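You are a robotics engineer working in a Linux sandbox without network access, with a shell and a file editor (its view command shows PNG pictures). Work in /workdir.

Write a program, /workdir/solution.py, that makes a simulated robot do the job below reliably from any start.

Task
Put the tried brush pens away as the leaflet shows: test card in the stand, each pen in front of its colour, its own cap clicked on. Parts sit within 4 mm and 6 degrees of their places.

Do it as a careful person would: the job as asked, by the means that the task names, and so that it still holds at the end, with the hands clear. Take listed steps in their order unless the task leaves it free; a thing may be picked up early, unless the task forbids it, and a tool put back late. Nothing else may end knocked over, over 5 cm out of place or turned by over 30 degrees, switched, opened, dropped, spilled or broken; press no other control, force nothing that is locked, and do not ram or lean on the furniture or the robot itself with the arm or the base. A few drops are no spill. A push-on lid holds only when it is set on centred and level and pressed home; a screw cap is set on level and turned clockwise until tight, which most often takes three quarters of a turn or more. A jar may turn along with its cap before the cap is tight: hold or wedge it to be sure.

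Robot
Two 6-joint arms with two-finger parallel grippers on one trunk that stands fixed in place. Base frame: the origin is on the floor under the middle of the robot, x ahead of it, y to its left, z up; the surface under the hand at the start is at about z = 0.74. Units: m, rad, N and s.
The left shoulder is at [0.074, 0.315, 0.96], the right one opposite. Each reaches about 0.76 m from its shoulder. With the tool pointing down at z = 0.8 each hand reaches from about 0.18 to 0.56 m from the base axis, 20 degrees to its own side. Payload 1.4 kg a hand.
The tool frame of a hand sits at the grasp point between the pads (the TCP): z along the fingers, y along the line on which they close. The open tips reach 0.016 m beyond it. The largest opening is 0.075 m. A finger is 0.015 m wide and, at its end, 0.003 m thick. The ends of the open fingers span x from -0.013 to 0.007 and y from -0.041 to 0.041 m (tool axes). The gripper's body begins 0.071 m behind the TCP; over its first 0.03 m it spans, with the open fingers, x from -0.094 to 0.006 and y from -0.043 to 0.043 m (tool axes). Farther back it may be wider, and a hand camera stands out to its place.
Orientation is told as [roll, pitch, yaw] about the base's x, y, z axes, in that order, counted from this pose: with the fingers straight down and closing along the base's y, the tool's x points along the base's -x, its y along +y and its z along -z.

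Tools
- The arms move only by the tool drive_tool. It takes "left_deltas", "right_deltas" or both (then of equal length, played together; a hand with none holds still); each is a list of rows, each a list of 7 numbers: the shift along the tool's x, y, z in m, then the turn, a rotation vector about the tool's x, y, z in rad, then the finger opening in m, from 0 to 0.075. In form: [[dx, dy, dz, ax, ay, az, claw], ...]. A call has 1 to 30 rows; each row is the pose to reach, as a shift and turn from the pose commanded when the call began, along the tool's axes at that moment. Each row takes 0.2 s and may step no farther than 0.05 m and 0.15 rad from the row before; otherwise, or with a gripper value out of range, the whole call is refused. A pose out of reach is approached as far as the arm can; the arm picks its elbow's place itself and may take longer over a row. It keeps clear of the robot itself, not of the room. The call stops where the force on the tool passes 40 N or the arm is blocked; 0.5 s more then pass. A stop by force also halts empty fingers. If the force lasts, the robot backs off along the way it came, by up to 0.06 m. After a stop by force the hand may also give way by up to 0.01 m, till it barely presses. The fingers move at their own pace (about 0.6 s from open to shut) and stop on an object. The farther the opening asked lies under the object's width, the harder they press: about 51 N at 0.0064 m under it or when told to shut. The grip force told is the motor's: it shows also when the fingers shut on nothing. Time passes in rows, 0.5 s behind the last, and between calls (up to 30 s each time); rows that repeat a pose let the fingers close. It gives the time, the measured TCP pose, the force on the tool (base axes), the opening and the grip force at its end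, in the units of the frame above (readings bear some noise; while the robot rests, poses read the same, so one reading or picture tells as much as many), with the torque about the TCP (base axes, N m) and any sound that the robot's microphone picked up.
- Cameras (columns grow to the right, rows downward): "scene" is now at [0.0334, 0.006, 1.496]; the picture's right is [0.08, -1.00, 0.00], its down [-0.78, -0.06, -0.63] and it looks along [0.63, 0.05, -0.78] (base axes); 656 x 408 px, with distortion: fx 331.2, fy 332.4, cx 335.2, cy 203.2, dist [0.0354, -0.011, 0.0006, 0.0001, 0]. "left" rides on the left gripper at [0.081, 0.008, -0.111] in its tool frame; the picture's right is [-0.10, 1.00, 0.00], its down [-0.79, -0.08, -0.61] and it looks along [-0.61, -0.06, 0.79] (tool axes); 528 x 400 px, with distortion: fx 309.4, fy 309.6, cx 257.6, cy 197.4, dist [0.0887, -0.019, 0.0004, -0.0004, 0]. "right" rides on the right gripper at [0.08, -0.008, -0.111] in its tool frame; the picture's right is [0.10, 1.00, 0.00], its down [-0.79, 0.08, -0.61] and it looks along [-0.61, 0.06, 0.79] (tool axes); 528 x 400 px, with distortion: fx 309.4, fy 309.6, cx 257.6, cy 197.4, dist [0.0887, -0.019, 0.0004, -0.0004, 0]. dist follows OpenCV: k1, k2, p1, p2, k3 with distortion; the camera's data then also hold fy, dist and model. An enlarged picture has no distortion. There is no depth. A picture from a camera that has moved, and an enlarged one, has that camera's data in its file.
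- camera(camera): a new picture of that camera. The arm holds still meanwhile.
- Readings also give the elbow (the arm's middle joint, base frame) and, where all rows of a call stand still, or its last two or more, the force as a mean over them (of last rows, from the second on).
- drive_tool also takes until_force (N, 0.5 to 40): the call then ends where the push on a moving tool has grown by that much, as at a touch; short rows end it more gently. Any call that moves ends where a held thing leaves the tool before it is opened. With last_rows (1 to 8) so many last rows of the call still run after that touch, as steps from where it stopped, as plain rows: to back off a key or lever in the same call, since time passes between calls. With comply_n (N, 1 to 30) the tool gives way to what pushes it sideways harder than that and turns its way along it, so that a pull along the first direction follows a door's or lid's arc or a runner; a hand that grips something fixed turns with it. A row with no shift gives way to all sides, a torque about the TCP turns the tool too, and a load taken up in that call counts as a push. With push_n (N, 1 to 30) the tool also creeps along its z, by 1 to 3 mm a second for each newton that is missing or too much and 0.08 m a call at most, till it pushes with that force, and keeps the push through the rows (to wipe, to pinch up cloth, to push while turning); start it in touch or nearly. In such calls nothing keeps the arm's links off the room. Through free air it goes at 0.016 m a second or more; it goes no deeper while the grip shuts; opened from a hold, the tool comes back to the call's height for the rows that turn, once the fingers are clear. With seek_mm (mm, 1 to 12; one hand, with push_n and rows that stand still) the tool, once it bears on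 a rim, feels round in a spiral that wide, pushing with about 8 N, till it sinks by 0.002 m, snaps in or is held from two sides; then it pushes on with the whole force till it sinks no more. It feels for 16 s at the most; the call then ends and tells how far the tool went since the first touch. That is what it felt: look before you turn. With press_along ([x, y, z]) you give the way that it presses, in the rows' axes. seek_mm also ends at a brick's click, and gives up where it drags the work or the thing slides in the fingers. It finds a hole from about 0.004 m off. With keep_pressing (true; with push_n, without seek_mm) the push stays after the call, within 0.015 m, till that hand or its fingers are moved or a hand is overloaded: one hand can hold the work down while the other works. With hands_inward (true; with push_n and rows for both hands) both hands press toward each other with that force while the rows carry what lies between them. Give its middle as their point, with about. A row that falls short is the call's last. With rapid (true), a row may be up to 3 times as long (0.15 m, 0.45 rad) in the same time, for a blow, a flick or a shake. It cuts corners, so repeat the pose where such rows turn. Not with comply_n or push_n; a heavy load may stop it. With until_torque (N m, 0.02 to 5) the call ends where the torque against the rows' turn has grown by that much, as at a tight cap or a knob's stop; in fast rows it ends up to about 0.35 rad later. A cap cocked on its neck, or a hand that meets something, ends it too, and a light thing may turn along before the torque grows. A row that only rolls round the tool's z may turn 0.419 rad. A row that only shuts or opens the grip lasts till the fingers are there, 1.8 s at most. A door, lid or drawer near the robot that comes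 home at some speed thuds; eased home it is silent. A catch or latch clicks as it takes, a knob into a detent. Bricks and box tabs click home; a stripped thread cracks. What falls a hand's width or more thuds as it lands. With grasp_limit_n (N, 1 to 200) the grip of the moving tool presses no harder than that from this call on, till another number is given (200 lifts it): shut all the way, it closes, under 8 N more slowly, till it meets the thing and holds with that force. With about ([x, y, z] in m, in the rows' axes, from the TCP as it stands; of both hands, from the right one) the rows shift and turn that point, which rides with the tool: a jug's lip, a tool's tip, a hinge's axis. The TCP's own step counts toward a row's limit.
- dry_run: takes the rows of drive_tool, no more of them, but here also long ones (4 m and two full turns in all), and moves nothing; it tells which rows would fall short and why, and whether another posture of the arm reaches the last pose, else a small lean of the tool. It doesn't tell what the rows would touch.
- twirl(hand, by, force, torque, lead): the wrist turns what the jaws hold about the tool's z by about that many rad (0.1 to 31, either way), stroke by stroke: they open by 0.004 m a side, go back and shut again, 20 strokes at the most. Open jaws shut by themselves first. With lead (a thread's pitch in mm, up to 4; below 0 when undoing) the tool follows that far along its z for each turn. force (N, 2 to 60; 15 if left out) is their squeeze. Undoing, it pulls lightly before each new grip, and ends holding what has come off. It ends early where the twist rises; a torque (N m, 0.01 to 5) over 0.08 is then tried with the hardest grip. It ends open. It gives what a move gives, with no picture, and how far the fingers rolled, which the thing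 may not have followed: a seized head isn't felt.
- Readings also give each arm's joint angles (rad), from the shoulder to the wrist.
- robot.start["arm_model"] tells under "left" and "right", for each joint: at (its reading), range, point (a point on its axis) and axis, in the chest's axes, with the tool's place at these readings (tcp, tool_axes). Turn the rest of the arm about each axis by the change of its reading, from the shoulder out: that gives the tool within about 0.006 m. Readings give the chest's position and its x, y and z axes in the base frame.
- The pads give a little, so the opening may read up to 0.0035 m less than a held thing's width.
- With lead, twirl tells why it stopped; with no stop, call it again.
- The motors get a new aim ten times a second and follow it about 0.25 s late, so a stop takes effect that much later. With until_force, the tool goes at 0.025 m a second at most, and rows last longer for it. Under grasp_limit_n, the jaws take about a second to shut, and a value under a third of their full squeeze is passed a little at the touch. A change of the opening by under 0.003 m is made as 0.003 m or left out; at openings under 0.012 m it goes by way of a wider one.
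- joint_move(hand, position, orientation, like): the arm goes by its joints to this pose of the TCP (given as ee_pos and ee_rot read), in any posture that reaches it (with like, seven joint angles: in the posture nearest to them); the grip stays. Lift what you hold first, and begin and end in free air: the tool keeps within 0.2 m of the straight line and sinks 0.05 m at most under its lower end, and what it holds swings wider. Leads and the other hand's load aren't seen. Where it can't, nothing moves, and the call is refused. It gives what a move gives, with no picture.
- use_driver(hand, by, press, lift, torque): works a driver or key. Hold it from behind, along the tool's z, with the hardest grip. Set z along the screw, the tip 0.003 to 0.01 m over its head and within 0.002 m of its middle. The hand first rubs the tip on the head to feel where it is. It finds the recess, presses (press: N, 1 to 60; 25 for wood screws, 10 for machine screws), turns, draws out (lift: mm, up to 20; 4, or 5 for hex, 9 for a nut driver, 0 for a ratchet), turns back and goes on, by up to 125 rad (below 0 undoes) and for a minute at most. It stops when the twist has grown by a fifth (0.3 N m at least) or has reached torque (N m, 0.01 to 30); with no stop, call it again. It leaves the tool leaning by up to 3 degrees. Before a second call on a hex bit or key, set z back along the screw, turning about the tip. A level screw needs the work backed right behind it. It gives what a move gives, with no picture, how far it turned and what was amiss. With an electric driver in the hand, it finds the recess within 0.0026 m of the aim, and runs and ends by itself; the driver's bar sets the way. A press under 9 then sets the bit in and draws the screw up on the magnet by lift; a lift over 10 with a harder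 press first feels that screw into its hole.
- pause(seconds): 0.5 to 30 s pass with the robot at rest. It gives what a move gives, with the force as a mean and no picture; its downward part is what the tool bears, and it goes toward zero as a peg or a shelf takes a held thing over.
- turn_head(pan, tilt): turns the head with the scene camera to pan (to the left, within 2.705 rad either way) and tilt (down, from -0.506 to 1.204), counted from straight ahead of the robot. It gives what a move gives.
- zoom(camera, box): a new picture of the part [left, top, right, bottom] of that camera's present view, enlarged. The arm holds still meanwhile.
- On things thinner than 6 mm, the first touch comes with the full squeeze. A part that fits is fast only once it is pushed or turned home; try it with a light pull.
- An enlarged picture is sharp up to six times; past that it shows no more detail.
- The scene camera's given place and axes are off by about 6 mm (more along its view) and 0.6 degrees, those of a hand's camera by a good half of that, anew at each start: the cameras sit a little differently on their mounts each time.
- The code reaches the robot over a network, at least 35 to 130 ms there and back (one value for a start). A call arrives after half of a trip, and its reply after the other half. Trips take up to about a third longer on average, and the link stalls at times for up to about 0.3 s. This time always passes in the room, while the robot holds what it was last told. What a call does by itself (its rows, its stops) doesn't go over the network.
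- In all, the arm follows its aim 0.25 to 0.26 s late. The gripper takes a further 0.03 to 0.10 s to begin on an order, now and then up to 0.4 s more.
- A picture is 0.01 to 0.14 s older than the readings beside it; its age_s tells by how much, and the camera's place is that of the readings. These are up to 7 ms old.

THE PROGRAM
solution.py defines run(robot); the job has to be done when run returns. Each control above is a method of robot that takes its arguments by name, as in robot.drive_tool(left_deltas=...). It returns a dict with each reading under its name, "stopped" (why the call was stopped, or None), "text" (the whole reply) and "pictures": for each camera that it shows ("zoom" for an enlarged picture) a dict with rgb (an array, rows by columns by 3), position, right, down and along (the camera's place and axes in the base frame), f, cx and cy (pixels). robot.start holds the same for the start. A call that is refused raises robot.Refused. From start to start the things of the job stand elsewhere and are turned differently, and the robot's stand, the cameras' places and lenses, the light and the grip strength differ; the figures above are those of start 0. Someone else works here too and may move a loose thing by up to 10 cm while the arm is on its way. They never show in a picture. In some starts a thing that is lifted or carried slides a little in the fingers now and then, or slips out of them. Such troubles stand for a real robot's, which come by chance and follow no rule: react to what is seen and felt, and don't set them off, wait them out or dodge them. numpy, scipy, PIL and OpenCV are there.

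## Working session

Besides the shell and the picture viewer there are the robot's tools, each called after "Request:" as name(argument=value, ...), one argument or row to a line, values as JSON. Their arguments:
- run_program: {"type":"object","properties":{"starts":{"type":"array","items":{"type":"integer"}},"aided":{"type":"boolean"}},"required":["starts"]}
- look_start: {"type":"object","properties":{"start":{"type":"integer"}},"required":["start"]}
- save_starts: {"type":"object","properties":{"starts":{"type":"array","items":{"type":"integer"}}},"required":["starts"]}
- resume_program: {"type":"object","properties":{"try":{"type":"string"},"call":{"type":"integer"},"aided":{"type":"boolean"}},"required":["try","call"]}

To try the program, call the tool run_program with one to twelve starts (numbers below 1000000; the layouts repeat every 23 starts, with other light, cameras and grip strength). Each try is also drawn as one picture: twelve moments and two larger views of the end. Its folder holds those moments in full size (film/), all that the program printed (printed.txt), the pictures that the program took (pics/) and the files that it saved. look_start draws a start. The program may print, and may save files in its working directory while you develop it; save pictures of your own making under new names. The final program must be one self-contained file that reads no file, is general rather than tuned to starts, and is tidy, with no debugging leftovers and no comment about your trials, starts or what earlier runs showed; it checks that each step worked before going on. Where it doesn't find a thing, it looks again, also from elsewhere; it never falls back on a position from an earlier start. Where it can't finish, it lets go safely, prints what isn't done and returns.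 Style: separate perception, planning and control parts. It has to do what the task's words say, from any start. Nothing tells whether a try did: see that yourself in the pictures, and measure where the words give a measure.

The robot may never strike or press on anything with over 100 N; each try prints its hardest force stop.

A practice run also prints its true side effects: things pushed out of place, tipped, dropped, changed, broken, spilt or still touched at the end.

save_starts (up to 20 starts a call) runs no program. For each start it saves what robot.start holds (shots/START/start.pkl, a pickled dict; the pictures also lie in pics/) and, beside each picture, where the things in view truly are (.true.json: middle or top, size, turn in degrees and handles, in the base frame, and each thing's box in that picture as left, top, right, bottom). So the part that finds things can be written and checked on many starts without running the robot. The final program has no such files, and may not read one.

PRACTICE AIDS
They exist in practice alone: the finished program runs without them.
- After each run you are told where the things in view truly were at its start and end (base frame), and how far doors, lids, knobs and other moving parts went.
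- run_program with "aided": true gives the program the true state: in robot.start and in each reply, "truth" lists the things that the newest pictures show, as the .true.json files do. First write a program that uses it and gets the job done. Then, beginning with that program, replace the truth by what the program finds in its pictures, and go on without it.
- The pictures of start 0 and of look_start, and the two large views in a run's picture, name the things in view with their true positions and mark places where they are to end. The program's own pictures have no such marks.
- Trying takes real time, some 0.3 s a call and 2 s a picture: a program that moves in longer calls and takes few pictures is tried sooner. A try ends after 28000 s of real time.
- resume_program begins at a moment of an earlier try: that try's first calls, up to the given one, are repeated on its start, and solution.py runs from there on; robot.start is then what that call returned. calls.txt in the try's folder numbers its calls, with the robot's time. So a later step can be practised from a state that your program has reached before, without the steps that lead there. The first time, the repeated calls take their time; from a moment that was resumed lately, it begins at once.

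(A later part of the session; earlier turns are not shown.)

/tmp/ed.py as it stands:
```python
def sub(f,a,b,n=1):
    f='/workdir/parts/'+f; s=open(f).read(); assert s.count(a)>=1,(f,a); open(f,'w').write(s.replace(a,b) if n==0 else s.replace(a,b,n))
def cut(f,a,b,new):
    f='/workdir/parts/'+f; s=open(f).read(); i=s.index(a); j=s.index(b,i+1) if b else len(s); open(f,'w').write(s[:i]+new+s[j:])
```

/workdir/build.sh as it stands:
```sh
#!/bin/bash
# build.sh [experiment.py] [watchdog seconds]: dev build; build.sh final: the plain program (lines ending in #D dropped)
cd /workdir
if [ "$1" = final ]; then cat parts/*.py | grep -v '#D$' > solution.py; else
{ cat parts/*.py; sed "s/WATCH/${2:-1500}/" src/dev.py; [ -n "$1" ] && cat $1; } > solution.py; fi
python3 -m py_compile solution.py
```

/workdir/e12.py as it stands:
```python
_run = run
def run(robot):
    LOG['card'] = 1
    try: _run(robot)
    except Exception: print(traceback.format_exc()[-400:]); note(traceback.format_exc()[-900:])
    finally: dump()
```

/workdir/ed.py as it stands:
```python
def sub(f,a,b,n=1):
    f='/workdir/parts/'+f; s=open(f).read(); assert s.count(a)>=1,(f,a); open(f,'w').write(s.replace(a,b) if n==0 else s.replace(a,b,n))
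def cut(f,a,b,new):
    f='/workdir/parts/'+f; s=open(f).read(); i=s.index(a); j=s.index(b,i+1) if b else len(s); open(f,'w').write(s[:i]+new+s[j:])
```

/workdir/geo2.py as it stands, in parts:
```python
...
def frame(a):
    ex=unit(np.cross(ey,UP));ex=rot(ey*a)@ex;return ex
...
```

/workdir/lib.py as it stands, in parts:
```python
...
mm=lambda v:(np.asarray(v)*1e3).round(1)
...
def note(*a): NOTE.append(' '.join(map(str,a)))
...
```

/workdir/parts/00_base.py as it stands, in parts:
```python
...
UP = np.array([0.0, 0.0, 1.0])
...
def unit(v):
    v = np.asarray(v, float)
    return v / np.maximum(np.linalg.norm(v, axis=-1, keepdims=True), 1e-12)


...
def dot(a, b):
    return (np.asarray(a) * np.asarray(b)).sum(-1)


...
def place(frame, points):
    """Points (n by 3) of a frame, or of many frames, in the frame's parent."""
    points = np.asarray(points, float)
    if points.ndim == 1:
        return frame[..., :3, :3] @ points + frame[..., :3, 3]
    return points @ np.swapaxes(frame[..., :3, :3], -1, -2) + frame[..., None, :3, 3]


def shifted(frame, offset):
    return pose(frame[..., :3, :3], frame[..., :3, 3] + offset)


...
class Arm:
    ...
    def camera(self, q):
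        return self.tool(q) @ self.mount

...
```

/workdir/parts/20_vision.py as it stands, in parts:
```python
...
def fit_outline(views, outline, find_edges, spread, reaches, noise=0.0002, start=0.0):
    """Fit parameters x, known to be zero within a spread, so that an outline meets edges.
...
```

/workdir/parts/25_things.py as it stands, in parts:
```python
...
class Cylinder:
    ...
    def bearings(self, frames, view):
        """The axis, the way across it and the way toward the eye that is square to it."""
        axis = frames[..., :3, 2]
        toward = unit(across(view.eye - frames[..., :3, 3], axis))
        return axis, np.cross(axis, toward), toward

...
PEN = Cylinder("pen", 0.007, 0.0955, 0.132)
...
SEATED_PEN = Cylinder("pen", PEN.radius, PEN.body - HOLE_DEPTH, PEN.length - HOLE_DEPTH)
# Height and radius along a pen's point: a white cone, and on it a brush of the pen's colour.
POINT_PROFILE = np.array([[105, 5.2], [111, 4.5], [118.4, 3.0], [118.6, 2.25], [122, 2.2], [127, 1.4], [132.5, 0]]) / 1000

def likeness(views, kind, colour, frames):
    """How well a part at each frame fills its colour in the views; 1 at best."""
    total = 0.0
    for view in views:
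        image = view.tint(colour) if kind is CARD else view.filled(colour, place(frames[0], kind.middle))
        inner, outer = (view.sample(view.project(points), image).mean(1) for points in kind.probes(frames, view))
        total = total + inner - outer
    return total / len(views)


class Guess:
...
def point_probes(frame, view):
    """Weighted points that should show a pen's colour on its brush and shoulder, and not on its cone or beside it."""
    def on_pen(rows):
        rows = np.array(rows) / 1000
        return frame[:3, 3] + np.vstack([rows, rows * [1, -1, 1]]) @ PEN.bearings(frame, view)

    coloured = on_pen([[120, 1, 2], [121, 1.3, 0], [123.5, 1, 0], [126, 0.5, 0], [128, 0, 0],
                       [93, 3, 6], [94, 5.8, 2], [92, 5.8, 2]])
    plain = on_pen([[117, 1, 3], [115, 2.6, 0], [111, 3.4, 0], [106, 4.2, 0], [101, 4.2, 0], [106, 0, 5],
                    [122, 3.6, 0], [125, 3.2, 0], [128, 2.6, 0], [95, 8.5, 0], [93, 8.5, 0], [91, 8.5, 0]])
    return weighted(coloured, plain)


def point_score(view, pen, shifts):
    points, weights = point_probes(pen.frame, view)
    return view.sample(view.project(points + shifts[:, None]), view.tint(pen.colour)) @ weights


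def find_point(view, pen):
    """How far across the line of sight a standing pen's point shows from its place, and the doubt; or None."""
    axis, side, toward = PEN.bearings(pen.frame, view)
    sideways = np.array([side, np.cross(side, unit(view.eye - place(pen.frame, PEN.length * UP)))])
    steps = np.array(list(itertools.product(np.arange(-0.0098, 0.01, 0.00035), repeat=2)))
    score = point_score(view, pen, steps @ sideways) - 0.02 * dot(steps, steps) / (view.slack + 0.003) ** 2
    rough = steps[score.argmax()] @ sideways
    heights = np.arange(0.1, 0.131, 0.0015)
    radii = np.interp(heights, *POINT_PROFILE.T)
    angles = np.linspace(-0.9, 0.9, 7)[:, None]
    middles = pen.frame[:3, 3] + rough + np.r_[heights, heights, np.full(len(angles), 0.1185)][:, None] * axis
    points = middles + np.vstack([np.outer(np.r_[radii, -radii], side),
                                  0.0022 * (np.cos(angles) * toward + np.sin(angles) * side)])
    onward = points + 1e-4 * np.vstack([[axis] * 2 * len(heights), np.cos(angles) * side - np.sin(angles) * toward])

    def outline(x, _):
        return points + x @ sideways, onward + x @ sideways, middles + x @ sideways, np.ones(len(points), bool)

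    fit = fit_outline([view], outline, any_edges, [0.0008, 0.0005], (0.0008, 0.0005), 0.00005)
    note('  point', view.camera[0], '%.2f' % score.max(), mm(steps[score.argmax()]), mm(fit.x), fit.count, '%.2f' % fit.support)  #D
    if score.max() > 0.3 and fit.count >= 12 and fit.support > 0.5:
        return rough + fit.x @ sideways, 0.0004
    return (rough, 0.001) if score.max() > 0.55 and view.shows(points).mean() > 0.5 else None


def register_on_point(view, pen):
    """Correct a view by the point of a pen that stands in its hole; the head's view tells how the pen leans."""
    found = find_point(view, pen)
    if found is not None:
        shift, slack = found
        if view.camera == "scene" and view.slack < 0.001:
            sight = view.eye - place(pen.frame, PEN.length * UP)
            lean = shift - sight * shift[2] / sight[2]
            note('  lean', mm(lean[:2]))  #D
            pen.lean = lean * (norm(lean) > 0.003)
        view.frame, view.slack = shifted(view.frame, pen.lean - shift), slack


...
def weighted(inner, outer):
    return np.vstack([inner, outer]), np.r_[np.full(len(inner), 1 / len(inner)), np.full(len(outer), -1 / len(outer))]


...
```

View /tmp/m.png

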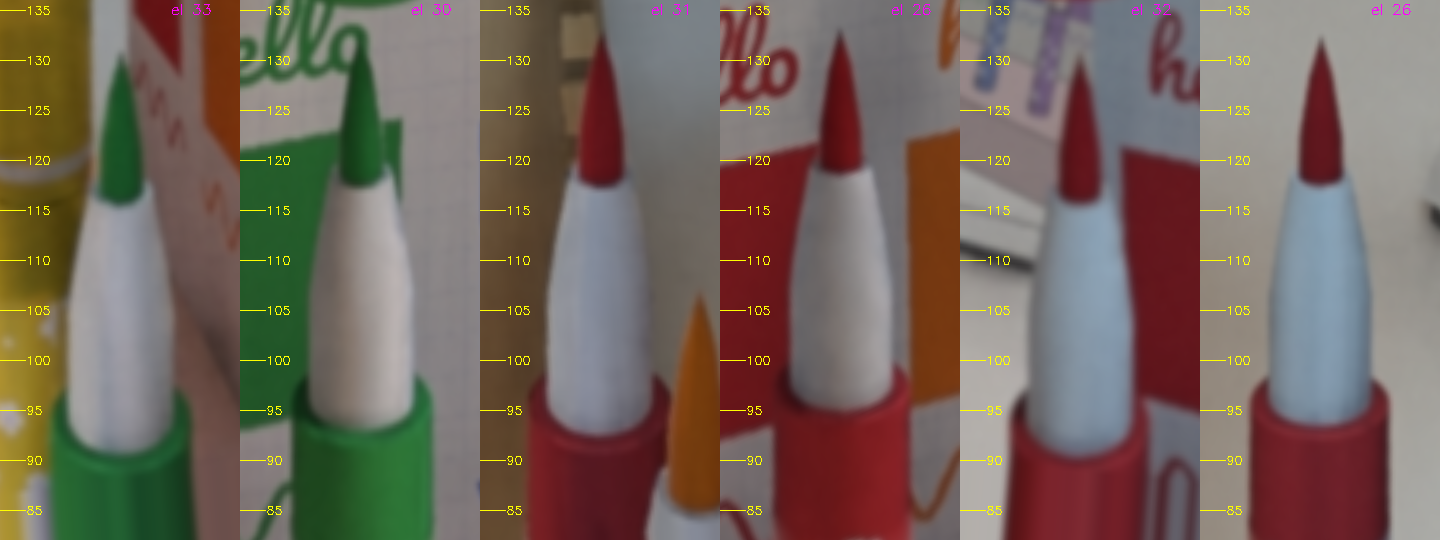

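```bash
cd /workdir && cat > p.py <<'EOF'
from ed import *
F='25_things.py'
cut(F,'''    coloured = on_pen(''','''    return weighted(coloured, plain)''','''    coloured = on_pen([[119.3, 1, 2], [121, 1.3, 0], [123.5, 1, 0], [126, 0.5, 0], [128, 0, 0],
                       [95.3, 2, 6.4], [94, 5.8, 2], [92, 5.8, 2]])
    plain = on_pen([[118, 1, 2.9], [115, 2.6, 0], [111, 3.4, 0], [106, 4.2, 0], [101, 4.2, 0], [96.6, 1.5, 5],
                    [122, 3.6, 0], [125, 3.2, 0], [128, 2.6, 0], [95, 8.5, 0], [93, 8.5, 0], [91, 8.5, 0]])
''')
cut(F,'''# Height and radius along a pen's point''','''

def likeness''','''# Height and radius along a pen's top: its shoulder, a white cone, and a brush of the pen's colour.
POINT_PROFILE = np.array([[95.4, 7], [95.6, 5.2], [105, 5.2], [111, 4.5], [118.4, 3.0], [118.6, 2.25], [122, 2.2],
                          [127, 1.4], [132.5, 0]]) / 1000
''')
cut(F,'def find_point(','def register_on_point(','''def point_outline(frame, view):
    """The edges of a pen's top as a view shows them: points, points onward and points inside."""
    axis, side, toward = PEN.bearings(frame, view)
    heights = np.r_[np.arange(0.087, 0.095, 0.0015), np.arange(0.101, 0.13, 0.0015)]
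    angles = np.linspace(-0.9, 0.9, 9)[:, None]
    round_about, along = np.cos(angles) * toward + np.sin(angles) * side, np.cos(angles) * side - np.sin(angles) * toward
    radii = np.interp(heights, *POINT_PROFILE.T)
    middles = frame[:3, 3] + np.r_[heights, heights, np.repeat([PEN.body, 0.1185], len(angles))][:, None] * axis
    points = middles + np.vstack([np.outer(np.r_[radii, -radii], side), 0.0052 * round_about, 0.0022 * round_about])
    return points, points + 1e-4 * np.vstack([[axis] * 2 * len(heights), along, along]), middles


def find_point(view, pen):
    """How far across the line of sight a standing pen's point shows from its place, and the doubt; or None."""
    side = PEN.bearings(pen.frame, view)[1]
    sideways = np.array([side, np.cross(side, unit(view.eye - place(pen.frame, PEN.length * UP)))])
    steps = np.array(list(itertools.product(np.arange(-0.0098, 0.01, 0.00035), repeat=2)))
    score = point_score(view, pen, steps @ sideways) - 0.02 * dot(steps, steps) / (view.slack + 0.002) ** 2
    rough = steps[score.argmax()] @ sideways
    edges = point_outline(shifted(pen.frame, rough), view)

    def outline(x, _):
        return [points + x @ sideways for points in edges] + [np.ones(len(edges[0]), bool)]

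    fit = fit_outline([view], outline, any_edges, [0.001, 0.001], (0.001, 0.0005), 0.00005)
    note('  point', view.camera[0], '%.2f' % score.max(), mm(steps[score.argmax()]), mm(fit.x), fit.count, '%.2f' % fit.support)  #D
    if score.max() > 0.4 and fit.count >= 15 and fit.support > 0.3:
        return rough + fit.x @ sideways, 0.0004 if fit.support > 0.5 else 0.001
    return None


''')
EOF
python3 p.py; sed -i "s/print(r,c\['n'\],'true lean'.*/print(r,c['n'],'lean',lean.round(),c['P']['tilt'],'seen',*g('lean'),'err',e.round())/" t38.py; (OMP_NUM_THREADS=1 python3 t38.py 028 477:1260:1410 477:1560:1625 472 476 > /tmp/o1 2>&1 &) ; OMP_NUM_THREADS=1 timeout 560 python3 t38.py 028 463:700:2000 474:450:2000 482:450:2000 2>&1 | tail -20; cat /tmp/o1
```

```text
463 837 lean [3. 2.] 2 seen [5.  2.4] err [ 4.  1. -1.]
463 848 lean [3. 4.] 3 seen [5.8 4. ] err [ 9.  2. -4.]
463 848 red cap [ 6 -1 -5] [ 9  2 -4]  right [3.9 -3.7 1.8] 0.76 2.42 | left [2.5 -4.4 -3.6] 0.54 2.39 | point s 0.62 [-2.8 -4.9] [-0.1 0.4] 49 0.70 | lean [5.8 4. ] | point l 0.57 [0.3 -2.5] [-0.1 0.1] 38 0.78 | point r 0.82 [-1.4 -6.3] [-0. -0.] 31 0.44 | held s0.4:6/11 l0.4:39/44 r1.0:22/32 1 [-2.7 -0. 5.8 -0.1 -13.9 0.1] | vague [-0.7 -0.3]
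463 852 lean [3. 4.] 3 seen [5.7 3.9] err [ 6.  2. -3.]
463 856 lean [3. 4.] 3 seen [5.8 3.9] err [ 8.  3. -4.]
463 868 lean [3. 2.] 3 seen [5.8 1.5] err [ 5.  1. -2.]
463 872 lean [3. 2.] 3 seen [5.9 1.5] err [ 5.  1. -1.]
474 586 blue cap [ 3 -6 -3] [ 3 -5 -3]  left [-0.4 4. 0. ] 2.94 5.08 | right [1.8 -7.2 -1.8] 0.16 1.54 | point s 0.83 [-0. -0.7] [0. -0.1] 58 0.83 | lean [1.1 -0.1] | point r 0.48 [-1.1 -6.7] [-0.2 -0. ] 4 0.24 | point l 1.00 [-0.4 -1.1] [-0.1 -0. ] 59 0.84 | held s0.4:3/12 r1.8:38/43 l0.4:32/33 2 [-16.4 0. 0.1 -0.4 6.3 0.4] | vague [-0.4 0.6]
482 537 red cap [ 4  1 -1] [ 3  1 -1]  right [-1.3 -1.3 0. ] 2.47 2.91 | left [-0.7 -1.7 -1.8] 1.98 2.78 | point s 0.74 [0.7 -1.1] [0.2 0.3] 48 0.69 | lean [1.1 -0.8] | point l 0.62 [-0. 0.7] [0.2 0.8] 44 0.90 | point r 0.86 [-1.1 0.7] [0.6 -0.1] 59 0.84 | held s0.4:5/12 l0.4:41/46 r0.4:31/36 1 [-0.9 -0.9 0.1 2.3 -10.1 -2.2] | vague [-0.6 -0.2]
482 541 red cap [ 3  1 -1] [ 3  1 -1]  right [-1.3 -1.3 0. ] 2.49 2.92 | left [-0.7 -1.7 -3.6] 1.99 2.75 | point s 0.74 [0.7 -1.1] [0.2 0.3] 47 0.71 | lean [1.2 -0.7] | point l 0.66 [0.3 0.7] [-0.2 0.8] 47 0.94 | point r 0.82 [-0.7 -0. ] [0.2 0. ] 59 0.84 | held s0.4:3/13 l0.4:40/46 r0.4:31/37 1 [0.4 0.2 -0.2 0.8 -6.2 -0.8] | vague [-0.7 -0.2]
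pen sure 6 old [1.  1.  1.8] new [0.8 0.9 1.5]
pen vague 1 old [0. 0. 0.] new [0.8 0.8 0.8]
cap sure 55 old [1.4 2.9 4.2] new [0.9 1.9 3.6]
cap vague 10 old [2.1 3.7 7.7] new [4.4 5.6 7.5]
upright: seen 0.73 [1.3601 2.1019 2.6019]
477 1280 lean [ 3. -4.] 3 seen [ 5.5 -3.2] err [ 3.  1. -1.]
477 1284 lean [ 3. -4.] 3 seen [ 5.5 -3.2] err [ 3.  0. -1.]
477 1288 lean [ 3. -4.] 3 seen [ 5.5 -3.2] err [ 2.  0. -0.]
477 1292 lean [ 3. -4.] 3 seen [ 5.5 -3.2] err [ 3.  0. -1.]
477 1364 lean [ 3. -4.] 3 seen [ 5.7 -3.4] err [2. 0. 1.]
477 1378 lean [ 5. -6.] 4 seen [ 6.7 -4.1] err [2. 1. 1.]
477 1382 lean [ 5. -6.] 4 seen [ 6.7 -4.1] err [ 3.  0. -1.]
477 1386 lean [ 5. -6.] 4 seen [ 6.7 -3.9] err [ 2.  0. -8.]
477 1386 yellow cap [ 1  0 -6] [ 2  0 -8]  right [-0.7 1.6 -1.8] 3.74 4.56 | left [-1.6 0.8 0. ] 6.87 7.41 | point s 0.45 [4.5 -3.5] [0.2 -1.2] 31 0.57 | lean [6.7 -3.9] | point l 0.86 [1.7 -5.3] [0. 0.4] 52 0.95 | point r 0.68 [7. -0.] [0. 0.3] 22 0.31 | held s0.4:21/36 l0.4:36/55 r1.0:26/41 3 [0.8 1.1 2.1 3.1 0.1 -2. ] | vague [-0.6 0.2]
477 1390 lean [ 5. -6.] 4 seen [ 6.7 -4. ] err [ 3.  1. -1.]
477 1587 lean [ 2. -4.] 3 seen [ 3.3 -3.6] err [ 2. -0. -0.]
477 1591 lean [ 2. -4.] 3 seen [ 3.3 -3.7] err [ 2.  1. -0.]
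472 546 lean [2. 2.] 2 seen err [-0. -1.  3.]
472 550 lean [2. 2.] 2 seen err [-1. -1. -1.]
476 678 lean [ 3. -0.] 2 seen [ 4.7 -2.2] err [ 2. -1. -1.]
476 682 lean [ 3. -0.] 2 seen err [-2.  1. -2.]
476 686 lean [ 3. -0.] 2 seen [ 4.7 -2.2] err [ 2. -1. -1.]
pen sure 16 old [1.  1.  1.4] new [0.8 1.1 1.2]
pen vague 3 old [0.  0.8 1.3] new [0.4 0.8 0.9]
cap sure 51 old [1.  3.  4.1] new [1.2 2.1 2.8]
cap vague 2 old [1.4 2.3 2.7] new [1.1 1.4 1.5]
upright: seen 0.86 [1.6523 2.1487 2.4515]
```

```bash
cd /workdir && ./build.sh e12.py 14000; python3 names.py
```

```text
undefined []
unused ['persistent_load', 'persistent_id', 'load_state', '__add__', 'os']
unknown attrs set()
long [937, 1104, 1205, 2957, 2959, 2963, 2964, 2965, 2986, 2992, 2995, 3005]
```

Request:
run_program(
  starts=[480,477,463,482,474,484,486,488,503,485,489,492],
  aided=true,
)

```text
start 480: the program ran to its end; ended at 1387 s after 711 calls; force stops 0; side effects: none; picture: runs/029_start480/film.png
truly, at the start (base frame, m): pen test card middle [0.775, -0.343, 0.808], turned -79.0 degrees; red brush pen middle [0.556, 0.361, 0.76], turned -101.0 degrees; orange brush pen middle [0.525, 0.204, 0.76], turned -101.0 degrees; yellow brush pen middle [0.541, 0.283, 0.76], turned -101.0 degrees; green brush pen middle [0.564, 0.401, 0.76], turned -101.0 degrees; blue brush pen middle [0.533, 0.244, 0.76], turned -101.0 degrees; purple brush pen middle [0.548, 0.322, 0.76], turned -101.0 degrees; red pen cap middle [0.472, -0.273, 0.77], turned -69.0 degrees; orange pen cap middle [0.501, -0.209, 0.77], turned -69.0 degrees; yellow pen cap middle [0.454, -0.227, 0.77], turned -69.0 degrees; green pen cap middle [0.519, -0.255, 0.77], turned -69.0 degrees; blue pen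 cap middle [0.454, -0.178, 0.756], turned -97.0 degrees; purple pen cap middle [0.483, -0.162, 0.77], turned -69.0 degrees; notched pen rest middle [0.527, 0.306, 0.749], turned -101.0 degrees; wooden peg board middle [0.477, -0.218, 0.75], turned -69.0 degrees
truly, at the end (base frame, m): pen test card middle [0.677, -0.019, 0.813], turned -90.0 degrees; red brush pen middle [0.632, 0.085, 0.817], turned 176.0 degrees; orange brush pen middle [0.632, 0.043, 0.817], turned -150.0 degrees; yellow brush pen middle [0.632, 0.001, 0.817], turned -154.0 degrees; green brush pen middle [0.633, -0.041, 0.817], turned -169.0 degrees; blue brush pen middle [0.632, -0.083, 0.817], turned 174.0 degrees; purple brush pen middle [0.632, -0.125, 0.817], turned -147.0 degrees; red pen cap middle [0.632, 0.085, 0.87], turned -81.0 degrees; orange pen cap middle [0.632, 0.043, 0.87], turned 5.0 degrees; yellow pen cap middle [0.632, 0.001, 0.87], turned 51.0 degrees; green pen cap middle [0.633, -0.041, 0.87], turned -98.0 degrees; blue pen cap middle [0.632, -0.083, 0.87], turned -59.0 degrees; purple pen cap middle [0.632, -0.125, 0.87], turned -174.0 degrees

start 477: the program ran to its end; ended at 1314 s after 726 calls; force stops 0; side effects: none; picture: runs/029_start477/film.png
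truly, at the start (base frame, m): pen test card middle [0.732, -0.27, 0.808], turned -65.0 degrees; red brush pen middle [0.597, 0.399, 0.76], turned -97.0 degrees; orange brush pen middle [0.578, 0.241, 0.76], turned -97.0 degrees; yellow brush pen middle [0.587, 0.32, 0.76], turned -97.0 degrees; green brush pen middle [0.601, 0.439, 0.76], turned -97.0 degrees; blue brush pen middle [0.583, 0.28, 0.76], turned -97.0 degrees; purple brush pen middle [0.592, 0.36, 0.76], turned -97.0 degrees; red pen cap middle [0.444, -0.278, 0.77], turned -60.0 degrees; orange pen cap middle [0.462, -0.21, 0.77], turned -60.0 degrees; yellow pen cap middle [0.418, -0.235, 0.77], turned -60.0 degrees; green pen cap middle [0.528, -0.321, 0.748], turned -65.0 degrees; blue pen cap middle [0.393, -0.192, 0.77], turned -60.0 degrees; purple pen cap middle [0.436, -0.166, 0.77], turned -60.0 degrees; wooden peg board middle [0.44, -0.222, 0.75], turned -60.0 degrees; notched pen rest middle [0.572, 0.342, 0.749], turned -97.0 degrees
truly, at the end (base frame, m): pen test card middle [0.63, 0.029, 0.813], turned -90.0 degrees; red brush pen middle [0.582, 0.136, 0.817], turned -169.0 degrees; orange brush pen middle [0.582, 0.093, 0.817], turned -155.0 degrees; yellow brush pen middle [0.582, 0.051, 0.817], turned -140.0 degrees; green brush pen middle [0.582, 0.009, 0.817], turned -139.0 degrees; blue brush pen middle [0.582, -0.033, 0.817], turned -170.0 degrees; purple brush pen middle [0.582, -0.075, 0.817], turned -169.0 degrees; red pen cap middle [0.582, 0.136, 0.87], turned -74.0 degrees; orange pen cap middle [0.582, 0.093, 0.87], turned 28.0 degrees; yellow pen cap middle [0.582, 0.051, 0.87], turned -46.0 degrees; green pen cap middle [0.582, 0.009, 0.87], turned 53.0 degrees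; blue pen cap middle [0.582, -0.033, 0.87], turned -85.0 degrees; purple pen cap middle [0.582, -0.075, 0.87], turned -92.0 degrees

start 463: the program ran to its end; ended at 1493 s after 852 calls; force stops 0; side effects: none; picture: runs/029_start463/film.png
truly, at the start (base frame, m): pen test card middle [0.743, -0.272, 0.808], turned -62.0 degrees; red brush pen middle [0.539, 0.331, 0.76], turned -102.0 degrees; orange brush pen middle [0.507, 0.175, 0.76], turned -102.0 degrees; yellow brush pen middle [0.523, 0.253, 0.76], turned -102.0 degrees; green brush pen middle [0.547, 0.37, 0.76], turned -102.0 degrees; blue brush pen middle [0.515, 0.214, 0.76], turned -102.0 degrees; purple brush pen middle [0.531, 0.292, 0.76], turned -102.0 degrees; red pen cap middle [0.417, -0.206, 0.77], turned -87.0 degrees; orange pen cap middle [0.464, -0.154, 0.77], turned -87.0 degrees; yellow pen cap middle [0.414, -0.156, 0.77], turned -87.0 degrees; green pen cap middle [0.452, -0.227, 0.755], turned -129.0 degrees; blue pen cap middle [0.411, -0.106, 0.77], turned -87.0 degrees; purple pen cap middle [0.461, -0.104, 0.77], turned -87.0 degrees; notched pen rest middle [0.51, 0.276, 0.749], turned -102.0 degrees; wooden peg board middle [0.439, -0.155, 0.75], turned -87.0 degrees
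truly, at the end (base frame, m): pen test card middle [0.679, 0.03, 0.813], turned -90.0 degrees; red brush pen middle [0.632, 0.135, 0.817], turned -158.0 degrees; orange brush pen middle [0.632, 0.093, 0.817], turned -149.0 degrees; yellow brush pen middle [0.632, 0.051, 0.817], turned -169.0 degrees; green brush pen middle [0.632, 0.009, 0.817], turned -138.0 degrees; blue brush pen middle [0.632, -0.033, 0.817], turned 162.0 degrees; purple brush pen middle [0.632, -0.075, 0.817], turned -170.0 degrees; red pen cap middle [0.632, 0.135, 0.87], turned -91.0 degrees; orange pen cap middle [0.632, 0.093, 0.87], turned 1.0 degrees; yellow pen cap middle [0.632, 0.051, 0.87], turned 2.0 degrees; green pen cap middle [0.632, 0.009, 0.87], turned 75.0 degrees; blue pen cap middle [0.632, -0.033, 0.87], turned -170.0 degrees; purple pen cap middle [0.632, -0.075, 0.87], turned -146.0 degrees

start 482: the program ran to its end; ended at 1359 s after 760 calls; force stops 0; side effects: none; picture: runs/029_start482/film.png
truly, at the start (base frame, m): pen test card middle [0.723, -0.354, 0.808], turned -78.0 degrees; red brush pen middle [0.528, 0.323, 0.76], turned -88.0 degrees; orange brush pen middle [0.534, 0.163, 0.76], turned -88.0 degrees; yellow brush pen middle [0.531, 0.243, 0.76], turned -88.0 degrees; green brush pen middle [0.527, 0.363, 0.76], turned -88.0 degrees; blue brush pen middle [0.533, 0.203, 0.76], turned -88.0 degrees; purple brush pen middle [0.53, 0.283, 0.76], turned -88.0 degrees; red pen cap middle [0.375, -0.217, 0.77], turned -86.0 degrees; orange pen cap middle [0.433, -0.147, 0.756], turned 160.0 degrees; yellow pen cap middle [0.371, -0.167, 0.77], turned -86.0 degrees; green pen cap middle [0.424, -0.213, 0.77], turned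 -86.0 degrees; blue pen cap middle [0.367, -0.117, 0.77], turned -86.0 degrees; purple pen cap middle [0.417, -0.113, 0.77], turned -86.0 degrees; wooden peg board middle [0.396, -0.165, 0.75], turned -86.0 degrees; pink pen stand middle [0.6, -0.02, 0.76], turned -90.0 degrees; notched pen rest middle [0.513, 0.262, 0.749], turned -88.0 degrees
truly, at the end (base frame, m): pen test card middle [0.627, -0.02, 0.813], turned -90.0 degrees; red brush pen middle [0.582, 0.085, 0.817], turned 177.0 degrees; orange brush pen middle [0.582, 0.043, 0.817], turned -124.0 degrees; yellow brush pen middle [0.582, 0.001, 0.817], turned -144.0 degrees; green brush pen middle [0.583, -0.041, 0.817], turned -168.0 degrees; blue brush pen middle [0.582, -0.083, 0.817], turned -154.0 degrees; purple brush pen middle [0.583, -0.125, 0.817], turned -169.0 degrees; red pen cap middle [0.582, 0.085, 0.87], turned -11.0 degrees; orange pen cap middle [0.582, 0.043, 0.87], turned 15.0 degrees; yellow pen cap middle [0.582, 0.001, 0.87], turned 168.0 degrees; green pen cap middle [0.583, -0.041, 0.87], turned 169.0 degrees; blue pen cap middle [0.582, -0.083, 0.87], turned 153.0 degrees; purple pen cap middle [0.583, -0.125, 0.87], turned -177.0 degrees

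start 474: the program ran to its end; ended at 1276 s after 713 calls; force stops 0; side effects: none; picture: runs/029_start474/film.png
truly, at the start (base frame, m): pen test card middle [0.596, -0.311, 0.808], turned -97.0 degrees; red brush pen middle [0.483, 0.395, 0.76], turned -88.0 degrees; orange brush pen middle [0.489, 0.235, 0.76], turned -88.0 degrees; yellow brush pen middle [0.486, 0.315, 0.76], turned -88.0 degrees; green brush pen middle [0.481, 0.435, 0.76], turned -88.0 degrees; blue brush pen middle [0.488, 0.275, 0.76], turned -88.0 degrees; purple brush pen middle [0.484, 0.355, 0.76], turned -88.0 degrees; red pen cap middle [0.363, -0.193, 0.77], turned -91.0 degrees; orange pen cap middle [0.414, -0.143, 0.77], turned -91.0 degrees; yellow pen cap middle [0.38, -0.164, 0.756], turned -89.0 degrees; green pen cap middle [0.413, -0.193, 0.77], turned -91.0 degrees; blue pen cap middle [0.364, -0.093, 0.77], turned -91.0 degrees; purple pen cap middle [0.418, -0.08, 0.755], turned 82.0 degrees; wooden peg board middle [0.389, -0.143, 0.75], turned -91.0 degrees; pink pen stand middle [0.55, 0.03, 0.76], turned -90.0 degrees; notched pen rest middle [0.467, 0.335, 0.749], turned -88.0 degrees
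truly, at the end (base frame, m): pen test card middle [0.579, 0.03, 0.813], turned -90.0 degrees; red brush pen middle [0.532, 0.135, 0.817], turned -153.0 degrees; orange brush pen middle [0.532, 0.093, 0.817], turned -137.0 degrees; yellow brush pen middle [0.532, 0.052, 0.817], turned -154.0 degrees; green brush pen middle [0.532, 0.009, 0.817], turned 175.0 degrees; blue brush pen middle [0.532, -0.033, 0.817], turned 162.0 degrees; purple brush pen middle [0.532, -0.075, 0.817], turned -98.0 degrees; red pen cap middle [0.532, 0.135, 0.87], turned -121.0 degrees; orange pen cap middle [0.532, 0.093, 0.87], turned -92.0 degrees; yellow pen cap middle [0.532, 0.052, 0.87], turned 17.0 degrees; green pen cap middle [0.532, 0.009, 0.87], turned -106.0 degrees; blue pen cap middle [0.532, -0.033, 0.87], turned 179.0 degrees; purple pen cap middle [0.532, -0.075, 0.87], turned 99.0 degrees; notched pen rest middle [0.467, 0.333, 0.749], turned -87.0 degrees

start 484: the program ran to its end; ended at 1393 s after 755 calls; force stops 0; side effects: none; picture: runs/029_start484/film.png
truly, at the start (base frame, m): pen test card middle [0.689, -0.365, 0.808], turned -80.0 degrees; red brush pen middle [0.534, 0.358, 0.76], turned -81.0 degrees; orange brush pen middle [0.559, 0.2, 0.76], turned -81.0 degrees; yellow brush pen middle [0.547, 0.279, 0.76], turned -81.0 degrees; green brush pen middle [0.527, 0.397, 0.76], turned -81.0 degrees; blue brush pen middle [0.553, 0.239, 0.76], turned -81.0 degrees; purple brush pen middle [0.54, 0.318, 0.76], turned -81.0 degrees; red pen cap middle [0.42, -0.228, 0.77], turned -94.0 degrees; orange pen cap middle [0.455, -0.182, 0.756], turned -124.0 degrees; yellow pen cap middle [0.424, -0.179, 0.77], turned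 -94.0 degrees; green pen cap middle [0.459, -0.225, 0.756], turned 33.0 degrees; blue pen cap middle [0.409, -0.124, 0.756], turned 157.0 degrees; purple pen cap middle [0.468, -0.147, 0.756], turned -157.0 degrees; wooden peg board middle [0.449, -0.181, 0.75], turned -94.0 degrees; notched pen rest middle [0.526, 0.295, 0.749], turned -81.0 degrees; pink pen stand middle [0.65, -0.02, 0.76], turned -90.0 degrees
truly, at the end (base frame, m): pen test card middle [0.676, -0.02, 0.813], turned -90.0 degrees; red brush pen middle [0.632, 0.084, 0.817], turned -168.0 degrees; orange brush pen middle [0.631, 0.044, 0.817], turned -168.0 degrees; yellow brush pen middle [0.632, 0.001, 0.817], turned -174.0 degrees; green brush pen middle [0.632, -0.042, 0.817], turned -168.0 degrees; blue brush pen middle [0.632, -0.082, 0.817], turned -169.0 degrees; purple brush pen middle [0.632, -0.125, 0.817], turned -169.0 degrees; red pen cap middle [0.632, 0.084, 0.87], turned -64.0 degrees; orange pen cap middle [0.631, 0.044, 0.87], turned -3.0 degrees; yellow pen cap middle [0.632, 0.001, 0.87], turned -161.0 degrees; green pen cap middle [0.632, -0.042, 0.87], turned 76.0 degrees; blue pen cap middle [0.632, -0.082, 0.87], turned -55.0 degrees; purple pen cap middle [0.632, -0.125, 0.87], turned 13.0 degrees

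start 486: the program ran to its end; ended at 1791 s after 1048 calls; force stops 0; side effects: none; picture: runs/029_start486/film.png
truly, at the start (base frame, m): pen test card middle [0.743, -0.272, 0.808], turned -62.0 degrees; red brush pen middle [0.539, 0.331, 0.76], turned -102.0 degrees; orange brush pen middle [0.507, 0.175, 0.76], turned -102.0 degrees; yellow brush pen middle [0.523, 0.253, 0.76], turned -102.0 degrees; green brush pen middle [0.547, 0.371, 0.76], turned -102.0 degrees; blue brush pen middle [0.515, 0.214, 0.76], turned -102.0 degrees; purple brush pen middle [0.531, 0.292, 0.76], turned -102.0 degrees; red pen cap middle [0.417, -0.206, 0.77], turned -87.0 degrees; orange pen cap middle [0.464, -0.153, 0.77], turned -87.0 degrees; yellow pen cap middle [0.414, -0.156, 0.77], turned -87.0 degrees; green pen cap middle [0.452, -0.227, 0.755], turned -129.0 degrees; blue pen cap middle [0.411, -0.106, 0.77], turned -87.0 degrees; purple pen cap middle [0.461, -0.104, 0.77], turned -87.0 degrees; notched pen rest middle [0.51, 0.276, 0.749], turned -102.0 degrees; wooden peg board middle [0.439, -0.155, 0.75], turned -87.0 degrees; pink pen stand middle [0.65, 0.03, 0.76], turned -90.0 degrees
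truly, at the end (base frame, m): pen test card middle [0.68, 0.03, 0.813], turned -90.0 degrees; red brush pen middle [0.632, 0.135, 0.817], turned -156.0 degrees; orange brush pen middle [0.632, 0.093, 0.817], turned -138.0 degrees; yellow brush pen middle [0.632, 0.052, 0.817], turned -146.0 degrees; green brush pen middle [0.632, 0.009, 0.817], turned -146.0 degrees; blue brush pen middle [0.631, -0.033, 0.817], turned -153.0 degrees; purple brush pen middle [0.632, -0.075, 0.817], turned 170.0 degrees; red pen cap middle [0.632, 0.135, 0.87], turned -87.0 degrees; orange pen cap middle [0.632, 0.093, 0.87], turned -31.0 degrees; yellow pen cap middle [0.632, 0.052, 0.87], turned 14.0 degrees; green pen cap middle [0.632, 0.009, 0.87], turned 132.0 degrees; blue pen cap middle [0.631, -0.033, 0.87], turned 13.0 degrees; purple pen cap middle [0.632, -0.075, 0.87], turned 166.0 degrees

start 488: the program ran to its end; ended at 1352 s after 738 calls; force stops 0; side effects: none; picture: runs/029_start488/film.png
truly, at the start (base frame, m): pen test card middle [0.74, -0.35, 0.808], turned -85.0 degrees; red brush pen middle [0.578, 0.38, 0.76], turned -79.0 degrees; orange brush pen middle [0.61, 0.223, 0.76], turned -79.0 degrees; yellow brush pen middle [0.594, 0.302, 0.76], turned -79.0 degrees; green brush pen middle [0.57, 0.42, 0.76], turned -79.0 degrees; blue brush pen middle [0.602, 0.263, 0.76], turned -79.0 degrees; purple brush pen middle [0.586, 0.341, 0.76], turned -79.0 degrees; red pen cap middle [0.492, -0.204, 0.756], turned -55.0 degrees; orange pen cap middle [0.531, -0.161, 0.77], turned -90.0 degrees; yellow pen cap middle [0.481, -0.161, 0.77], turned -90.0 degrees; green pen cap middle [0.531, -0.211, 0.77], turned -90.0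 degrees; blue pen cap middle [0.475, -0.095, 0.756], turned -91.0 degrees; purple pen cap middle [0.521, -0.097, 0.756], turned -22.0 degrees; notched pen rest middle [0.572, 0.318, 0.749], turned -79.0 degrees
truly, at the end (base frame, m): pen test card middle [0.68, -0.019, 0.813], turned -90.0 degrees; red brush pen middle [0.632, 0.085, 0.817], turned -138.0 degrees; orange brush pen middle [0.632, 0.044, 0.817], turned 163.0 degrees; yellow brush pen middle [0.631, 0.001, 0.817], turned 176.0 degrees; green brush pen middle [0.632, -0.041, 0.817], turned -139.0 degrees; blue brush pen middle [0.632, -0.083, 0.817], turned -153.0 degrees; purple brush pen middle [0.632, -0.125, 0.817], turned -169.0 degrees; red pen cap middle [0.632, 0.085, 0.87], turned 15.0 degrees; orange pen cap middle [0.632, 0.044, 0.87], turned -58.0 degrees; yellow pen cap middle [0.631, 0.001, 0.87], turned -30.0 degrees; green pen cap middle [0.632, -0.041, 0.87], turned -150.0 degrees; blue pen cap middle [0.632, -0.083, 0.87], turned 74.0 degrees; purple pen cap middle [0.632, -0.125, 0.87], turned 180.0 degrees

start 503: the program ran to its end; ended at 1295 s after 719 calls; force stops 0; side effects: none; picture: runs/029_start503/film.png
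truly, at the start (base frame, m): pen test card middle [0.775, -0.343, 0.808], turned -79.0 degrees; red brush pen middle [0.556, 0.362, 0.76], turned -101.0 degrees; orange brush pen middle [0.525, 0.205, 0.76], turned -101.0 degrees; yellow brush pen middle [0.541, 0.283, 0.76], turned -101.0 degrees; green brush pen middle [0.564, 0.401, 0.76], turned -101.0 degrees; blue brush pen middle [0.533, 0.244, 0.76], turned -101.0 degrees; purple brush pen middle [0.548, 0.322, 0.76], turned -101.0 degrees; red pen cap middle [0.472, -0.273, 0.77], turned -69.0 degrees; orange pen cap middle [0.501, -0.208, 0.77], turned -69.0 degrees; yellow pen cap middle [0.454, -0.227, 0.77], turned -69.0 degrees; green pen cap middle [0.519, -0.255, 0.77], turned -69.0 degrees; blue pen cap middle [0.454, -0.178, 0.756], turned -97.0 degrees; purple pen cap middle [0.483, -0.162, 0.77], turned -69.0 degrees; notched pen rest middle [0.527, 0.306, 0.749], turned -101.0 degrees; wooden peg board middle [0.478, -0.217, 0.75], turned -69.0 degrees
truly, at the end (base frame, m): pen test card middle [0.68, -0.02, 0.813], turned -90.0 degrees; red brush pen middle [0.632, 0.085, 0.817], turned -130.0 degrees; orange brush pen middle [0.632, 0.043, 0.817], turned -167.0 degrees; yellow brush pen middle [0.632, 0.001, 0.817], turned 161.0 degrees; green brush pen middle [0.632, -0.041, 0.817], turned 116.0 degrees; blue brush pen middle [0.632, -0.083, 0.817], turned -168.0 degrees; purple brush pen middle [0.632, -0.124, 0.817], turned 173.0 degrees; red pen cap middle [0.632, 0.085, 0.87], turned 21.0 degrees; orange pen cap middle [0.632, 0.043, 0.87], turned 5.0 degrees; yellow pen cap middle [0.632, 0.001, 0.87], turned -84.0 degrees; green pen cap middle [0.632, -0.041, 0.87], turned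 -129.0 degrees; blue pen cap middle [0.632, -0.083, 0.87], turned 27.0 degrees; purple pen cap middle [0.632, -0.124, 0.87], turned -118.0 degrees

start 485: the program ran to its end; ended at 1340 s after 765 calls; force stops 0; side effects: none; picture: runs/029_start485/film.png
truly, at the start (base frame, m): pen test card middle [0.719, -0.392, 0.808], turned -76.0 degrees; red brush pen middle [0.463, 0.247, 0.76], turned -98.0 degrees; orange brush pen middle [0.439, 0.088, 0.76], turned -98.0 degrees; yellow brush pen middle [0.451, 0.168, 0.76], turned -98.0 degrees; green brush pen middle [0.469, 0.286, 0.76], turned -98.0 degrees; blue brush pen middle [0.445, 0.128, 0.76], turned -98.0 degrees; purple brush pen middle [0.457, 0.207, 0.76], turned -98.0 degrees; red pen cap middle [0.448, -0.356, 0.77], turned -69.0 degrees; orange pen cap middle [0.476, -0.291, 0.77], turned -69.0 degrees; yellow pen cap middle [0.416, -0.305, 0.756], turned -98.0 degrees; green pen cap middle [0.475, -0.339, 0.756], turned 45.0 degrees; blue pen cap middle [0.412, -0.263, 0.77], turned -69.0 degrees; purple pen cap middle [0.44, -0.234, 0.756], turned -159.0 degrees; notched pen rest middle [0.437, 0.19, 0.749], turned -98.0 degrees; wooden peg board middle [0.453, -0.3, 0.75], turned -69.0 degrees; pink pen stand middle [0.6, -0.07, 0.76], turned -90.0 degrees
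truly, at the end (base frame, m): pen test card middle [0.626, -0.071, 0.813], turned -90.0 degrees; red brush pen middle [0.582, 0.036, 0.817], turned -124.0 degrees; orange brush pen middle [0.582, -0.007, 0.817], turned -168.0 degrees; yellow brush pen middle [0.582, -0.048, 0.817], turned -167.0 degrees; green brush pen middle [0.582, -0.091, 0.817], turned -153.0 degrees; blue brush pen middle [0.582, -0.133, 0.817], turned -154.0 degrees; purple brush pen middle [0.582, -0.175, 0.817], turned -154.0 degrees; red pen cap middle [0.582, 0.036, 0.87], turned -113.0 degrees; orange pen cap middle [0.582, -0.007, 0.87], turned -144.0 degrees; yellow pen cap middle [0.582, -0.048, 0.87], turned 44.0 degrees; green pen cap middle [0.582, -0.091, 0.87], turned 76.0 degrees; blue pen cap middle [0.582, -0.133, 0.87], turned 171.0 degrees; purple pen cap middle [0.582, -0.175, 0.87], turned 104.0 degrees; wooden peg board middle [0.467, -0.302, 0.75], turned -70.0 degrees

start 489: the program ran to its end; ended at 1423 s after 746 calls; force stops 0; side effects: none; picture: runs/029_start489/film.png
truly, at the start (base frame, m): pen test card middle [0.776, -0.126, 0.808], turned -63.0 degrees; red brush pen middle [0.57, 0.463, 0.76], turned -119.0 degrees; orange brush pen middle [0.493, 0.323, 0.76], turned -119.0 degrees; yellow brush pen middle [0.532, 0.393, 0.76], turned -119.0 degrees; green brush pen middle [0.59, 0.498, 0.76], turned -119.0 degrees; blue brush pen middle [0.512, 0.358, 0.76], turned -119.0 degrees; purple brush pen middle [0.551, 0.428, 0.76], turned -119.0 degrees; red pen cap middle [0.584, -0.192, 0.748], turned -42.0 degrees; orange pen cap middle [0.46, -0.026, 0.77], turned -96.0 degrees; yellow pen cap middle [0.41, -0.021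, 0.77], turned -96.0 degrees; green pen cap middle [0.455, -0.075, 0.77], turned -96.0 degrees; blue pen cap middle [0.386, 0.061, 0.748], turned 113.0 degrees; purple pen cap middle [0.465, 0.024, 0.77], turned -96.0 degrees; notched pen rest middle [0.526, 0.419, 0.749], turned -119.0 degrees
truly, at the end (base frame, m): pen test card middle [0.63, 0.13, 0.813], turned -90.0 degrees; red brush pen middle [0.582, 0.235, 0.817], turned -139.0 degrees; orange brush pen middle [0.582, 0.192, 0.817], turned -153.0 degrees; yellow brush pen middle [0.582, 0.151, 0.817], turned -169.0 degrees; green brush pen middle [0.582, 0.109, 0.817], turned -154.0 degrees; blue brush pen middle [0.582, 0.067, 0.817], turned 174.0 degrees; purple brush pen middle [0.582, 0.025, 0.817], turned -137.0 degrees; red pen cap middle [0.582, 0.235, 0.87], turned 42.0 degrees; orange pen cap middle [0.582, 0.192, 0.87], turned -82.0 degrees; yellow pen cap middle [0.582, 0.151, 0.87], turned -21.0 degrees; green pen cap middle [0.582, 0.109, 0.87], turned -37.0 degrees; blue pen cap middle [0.582, 0.067, 0.87], turned 129.0 degrees; purple pen cap middle [0.582, 0.025, 0.87], turned -66.0 degrees; notched pen rest middle [0.525, 0.419, 0.749], turned -119.0 degrees

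start 492: the program ran to its end; ended at 1287 s after 697 calls; force stops 0; side effects: none; picture: runs/029_start492/film.png
truly, at the start (base frame, m): pen test card middle [0.779, -0.197, 0.808], turned -120.0 degrees; red brush pen middle [0.458, 0.435, 0.76], turned -88.0 degrees; orange brush pen middle [0.465, 0.275, 0.76], turned -88.0 degrees; yellow brush pen middle [0.462, 0.355, 0.76], turned -88.0 degrees; green brush pen middle [0.457, 0.475, 0.76], turned -88.0 degrees; blue brush pen middle [0.463, 0.315, 0.76], turned -88.0 degrees; purple brush pen middle [0.46, 0.395, 0.76], turned -88.0 degrees; red pen cap middle [0.36, -0.145, 0.77], turned -90.0 degrees; orange pen cap middle [0.429, -0.095, 0.756], turned 35.0 degrees; yellow pen cap middle [0.361, -0.095, 0.77], turned -90.0 degrees; green pen cap middle [0.41, -0.145, 0.77], turned -90.0 degrees; blue pen cap middle [0.361, -0.045, 0.77], turned -90.0 degrees; purple pen cap middle [0.411, -0.045, 0.77], turned -90.0 degrees; wooden peg board middle [0.386, -0.095, 0.75], turned -90.0 degrees; notched pen rest middle [0.443, 0.375, 0.749], turned -88.0 degrees; pink pen stand middle [0.6, 0.08, 0.76], turned -90.0 degrees
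truly, at the end (base frame, m): pen test card middle [0.627, 0.081, 0.813], turned -90.0 degrees; red brush pen middle [0.582, 0.185, 0.817], turned -154.0 degrees; orange brush pen middle [0.582, 0.143, 0.817], turned -138.0 degrees; yellow brush pen middle [0.582, 0.101, 0.817], turned -143.0 degrees; green brush pen middle [0.582, 0.06, 0.817], turned -140.0 degrees; blue brush pen middle [0.582, 0.017, 0.817], turned 173.0 degrees; purple brush pen middle [0.582, -0.024, 0.817], turned -169.0 degrees; red pen cap middle [0.582, 0.185, 0.87], turned 60.0 degrees; orange pen cap middle [0.582, 0.143, 0.87], turned -24.0 degrees; yellow pen cap middle [0.582, 0.101, 0.87], turned -16.0 degrees; green pen cap middle [0.582, 0.06, 0.87], turned -16.0 degrees; blue pen cap middle [0.582, 0.017, 0.87], turned 15.0 degrees; purple pen cap middle [0.582, -0.024, 0.87], turned -136.0 degrees; notched pen rest middle [0.444, 0.375, 0.749], turned -88.0 degrees
```

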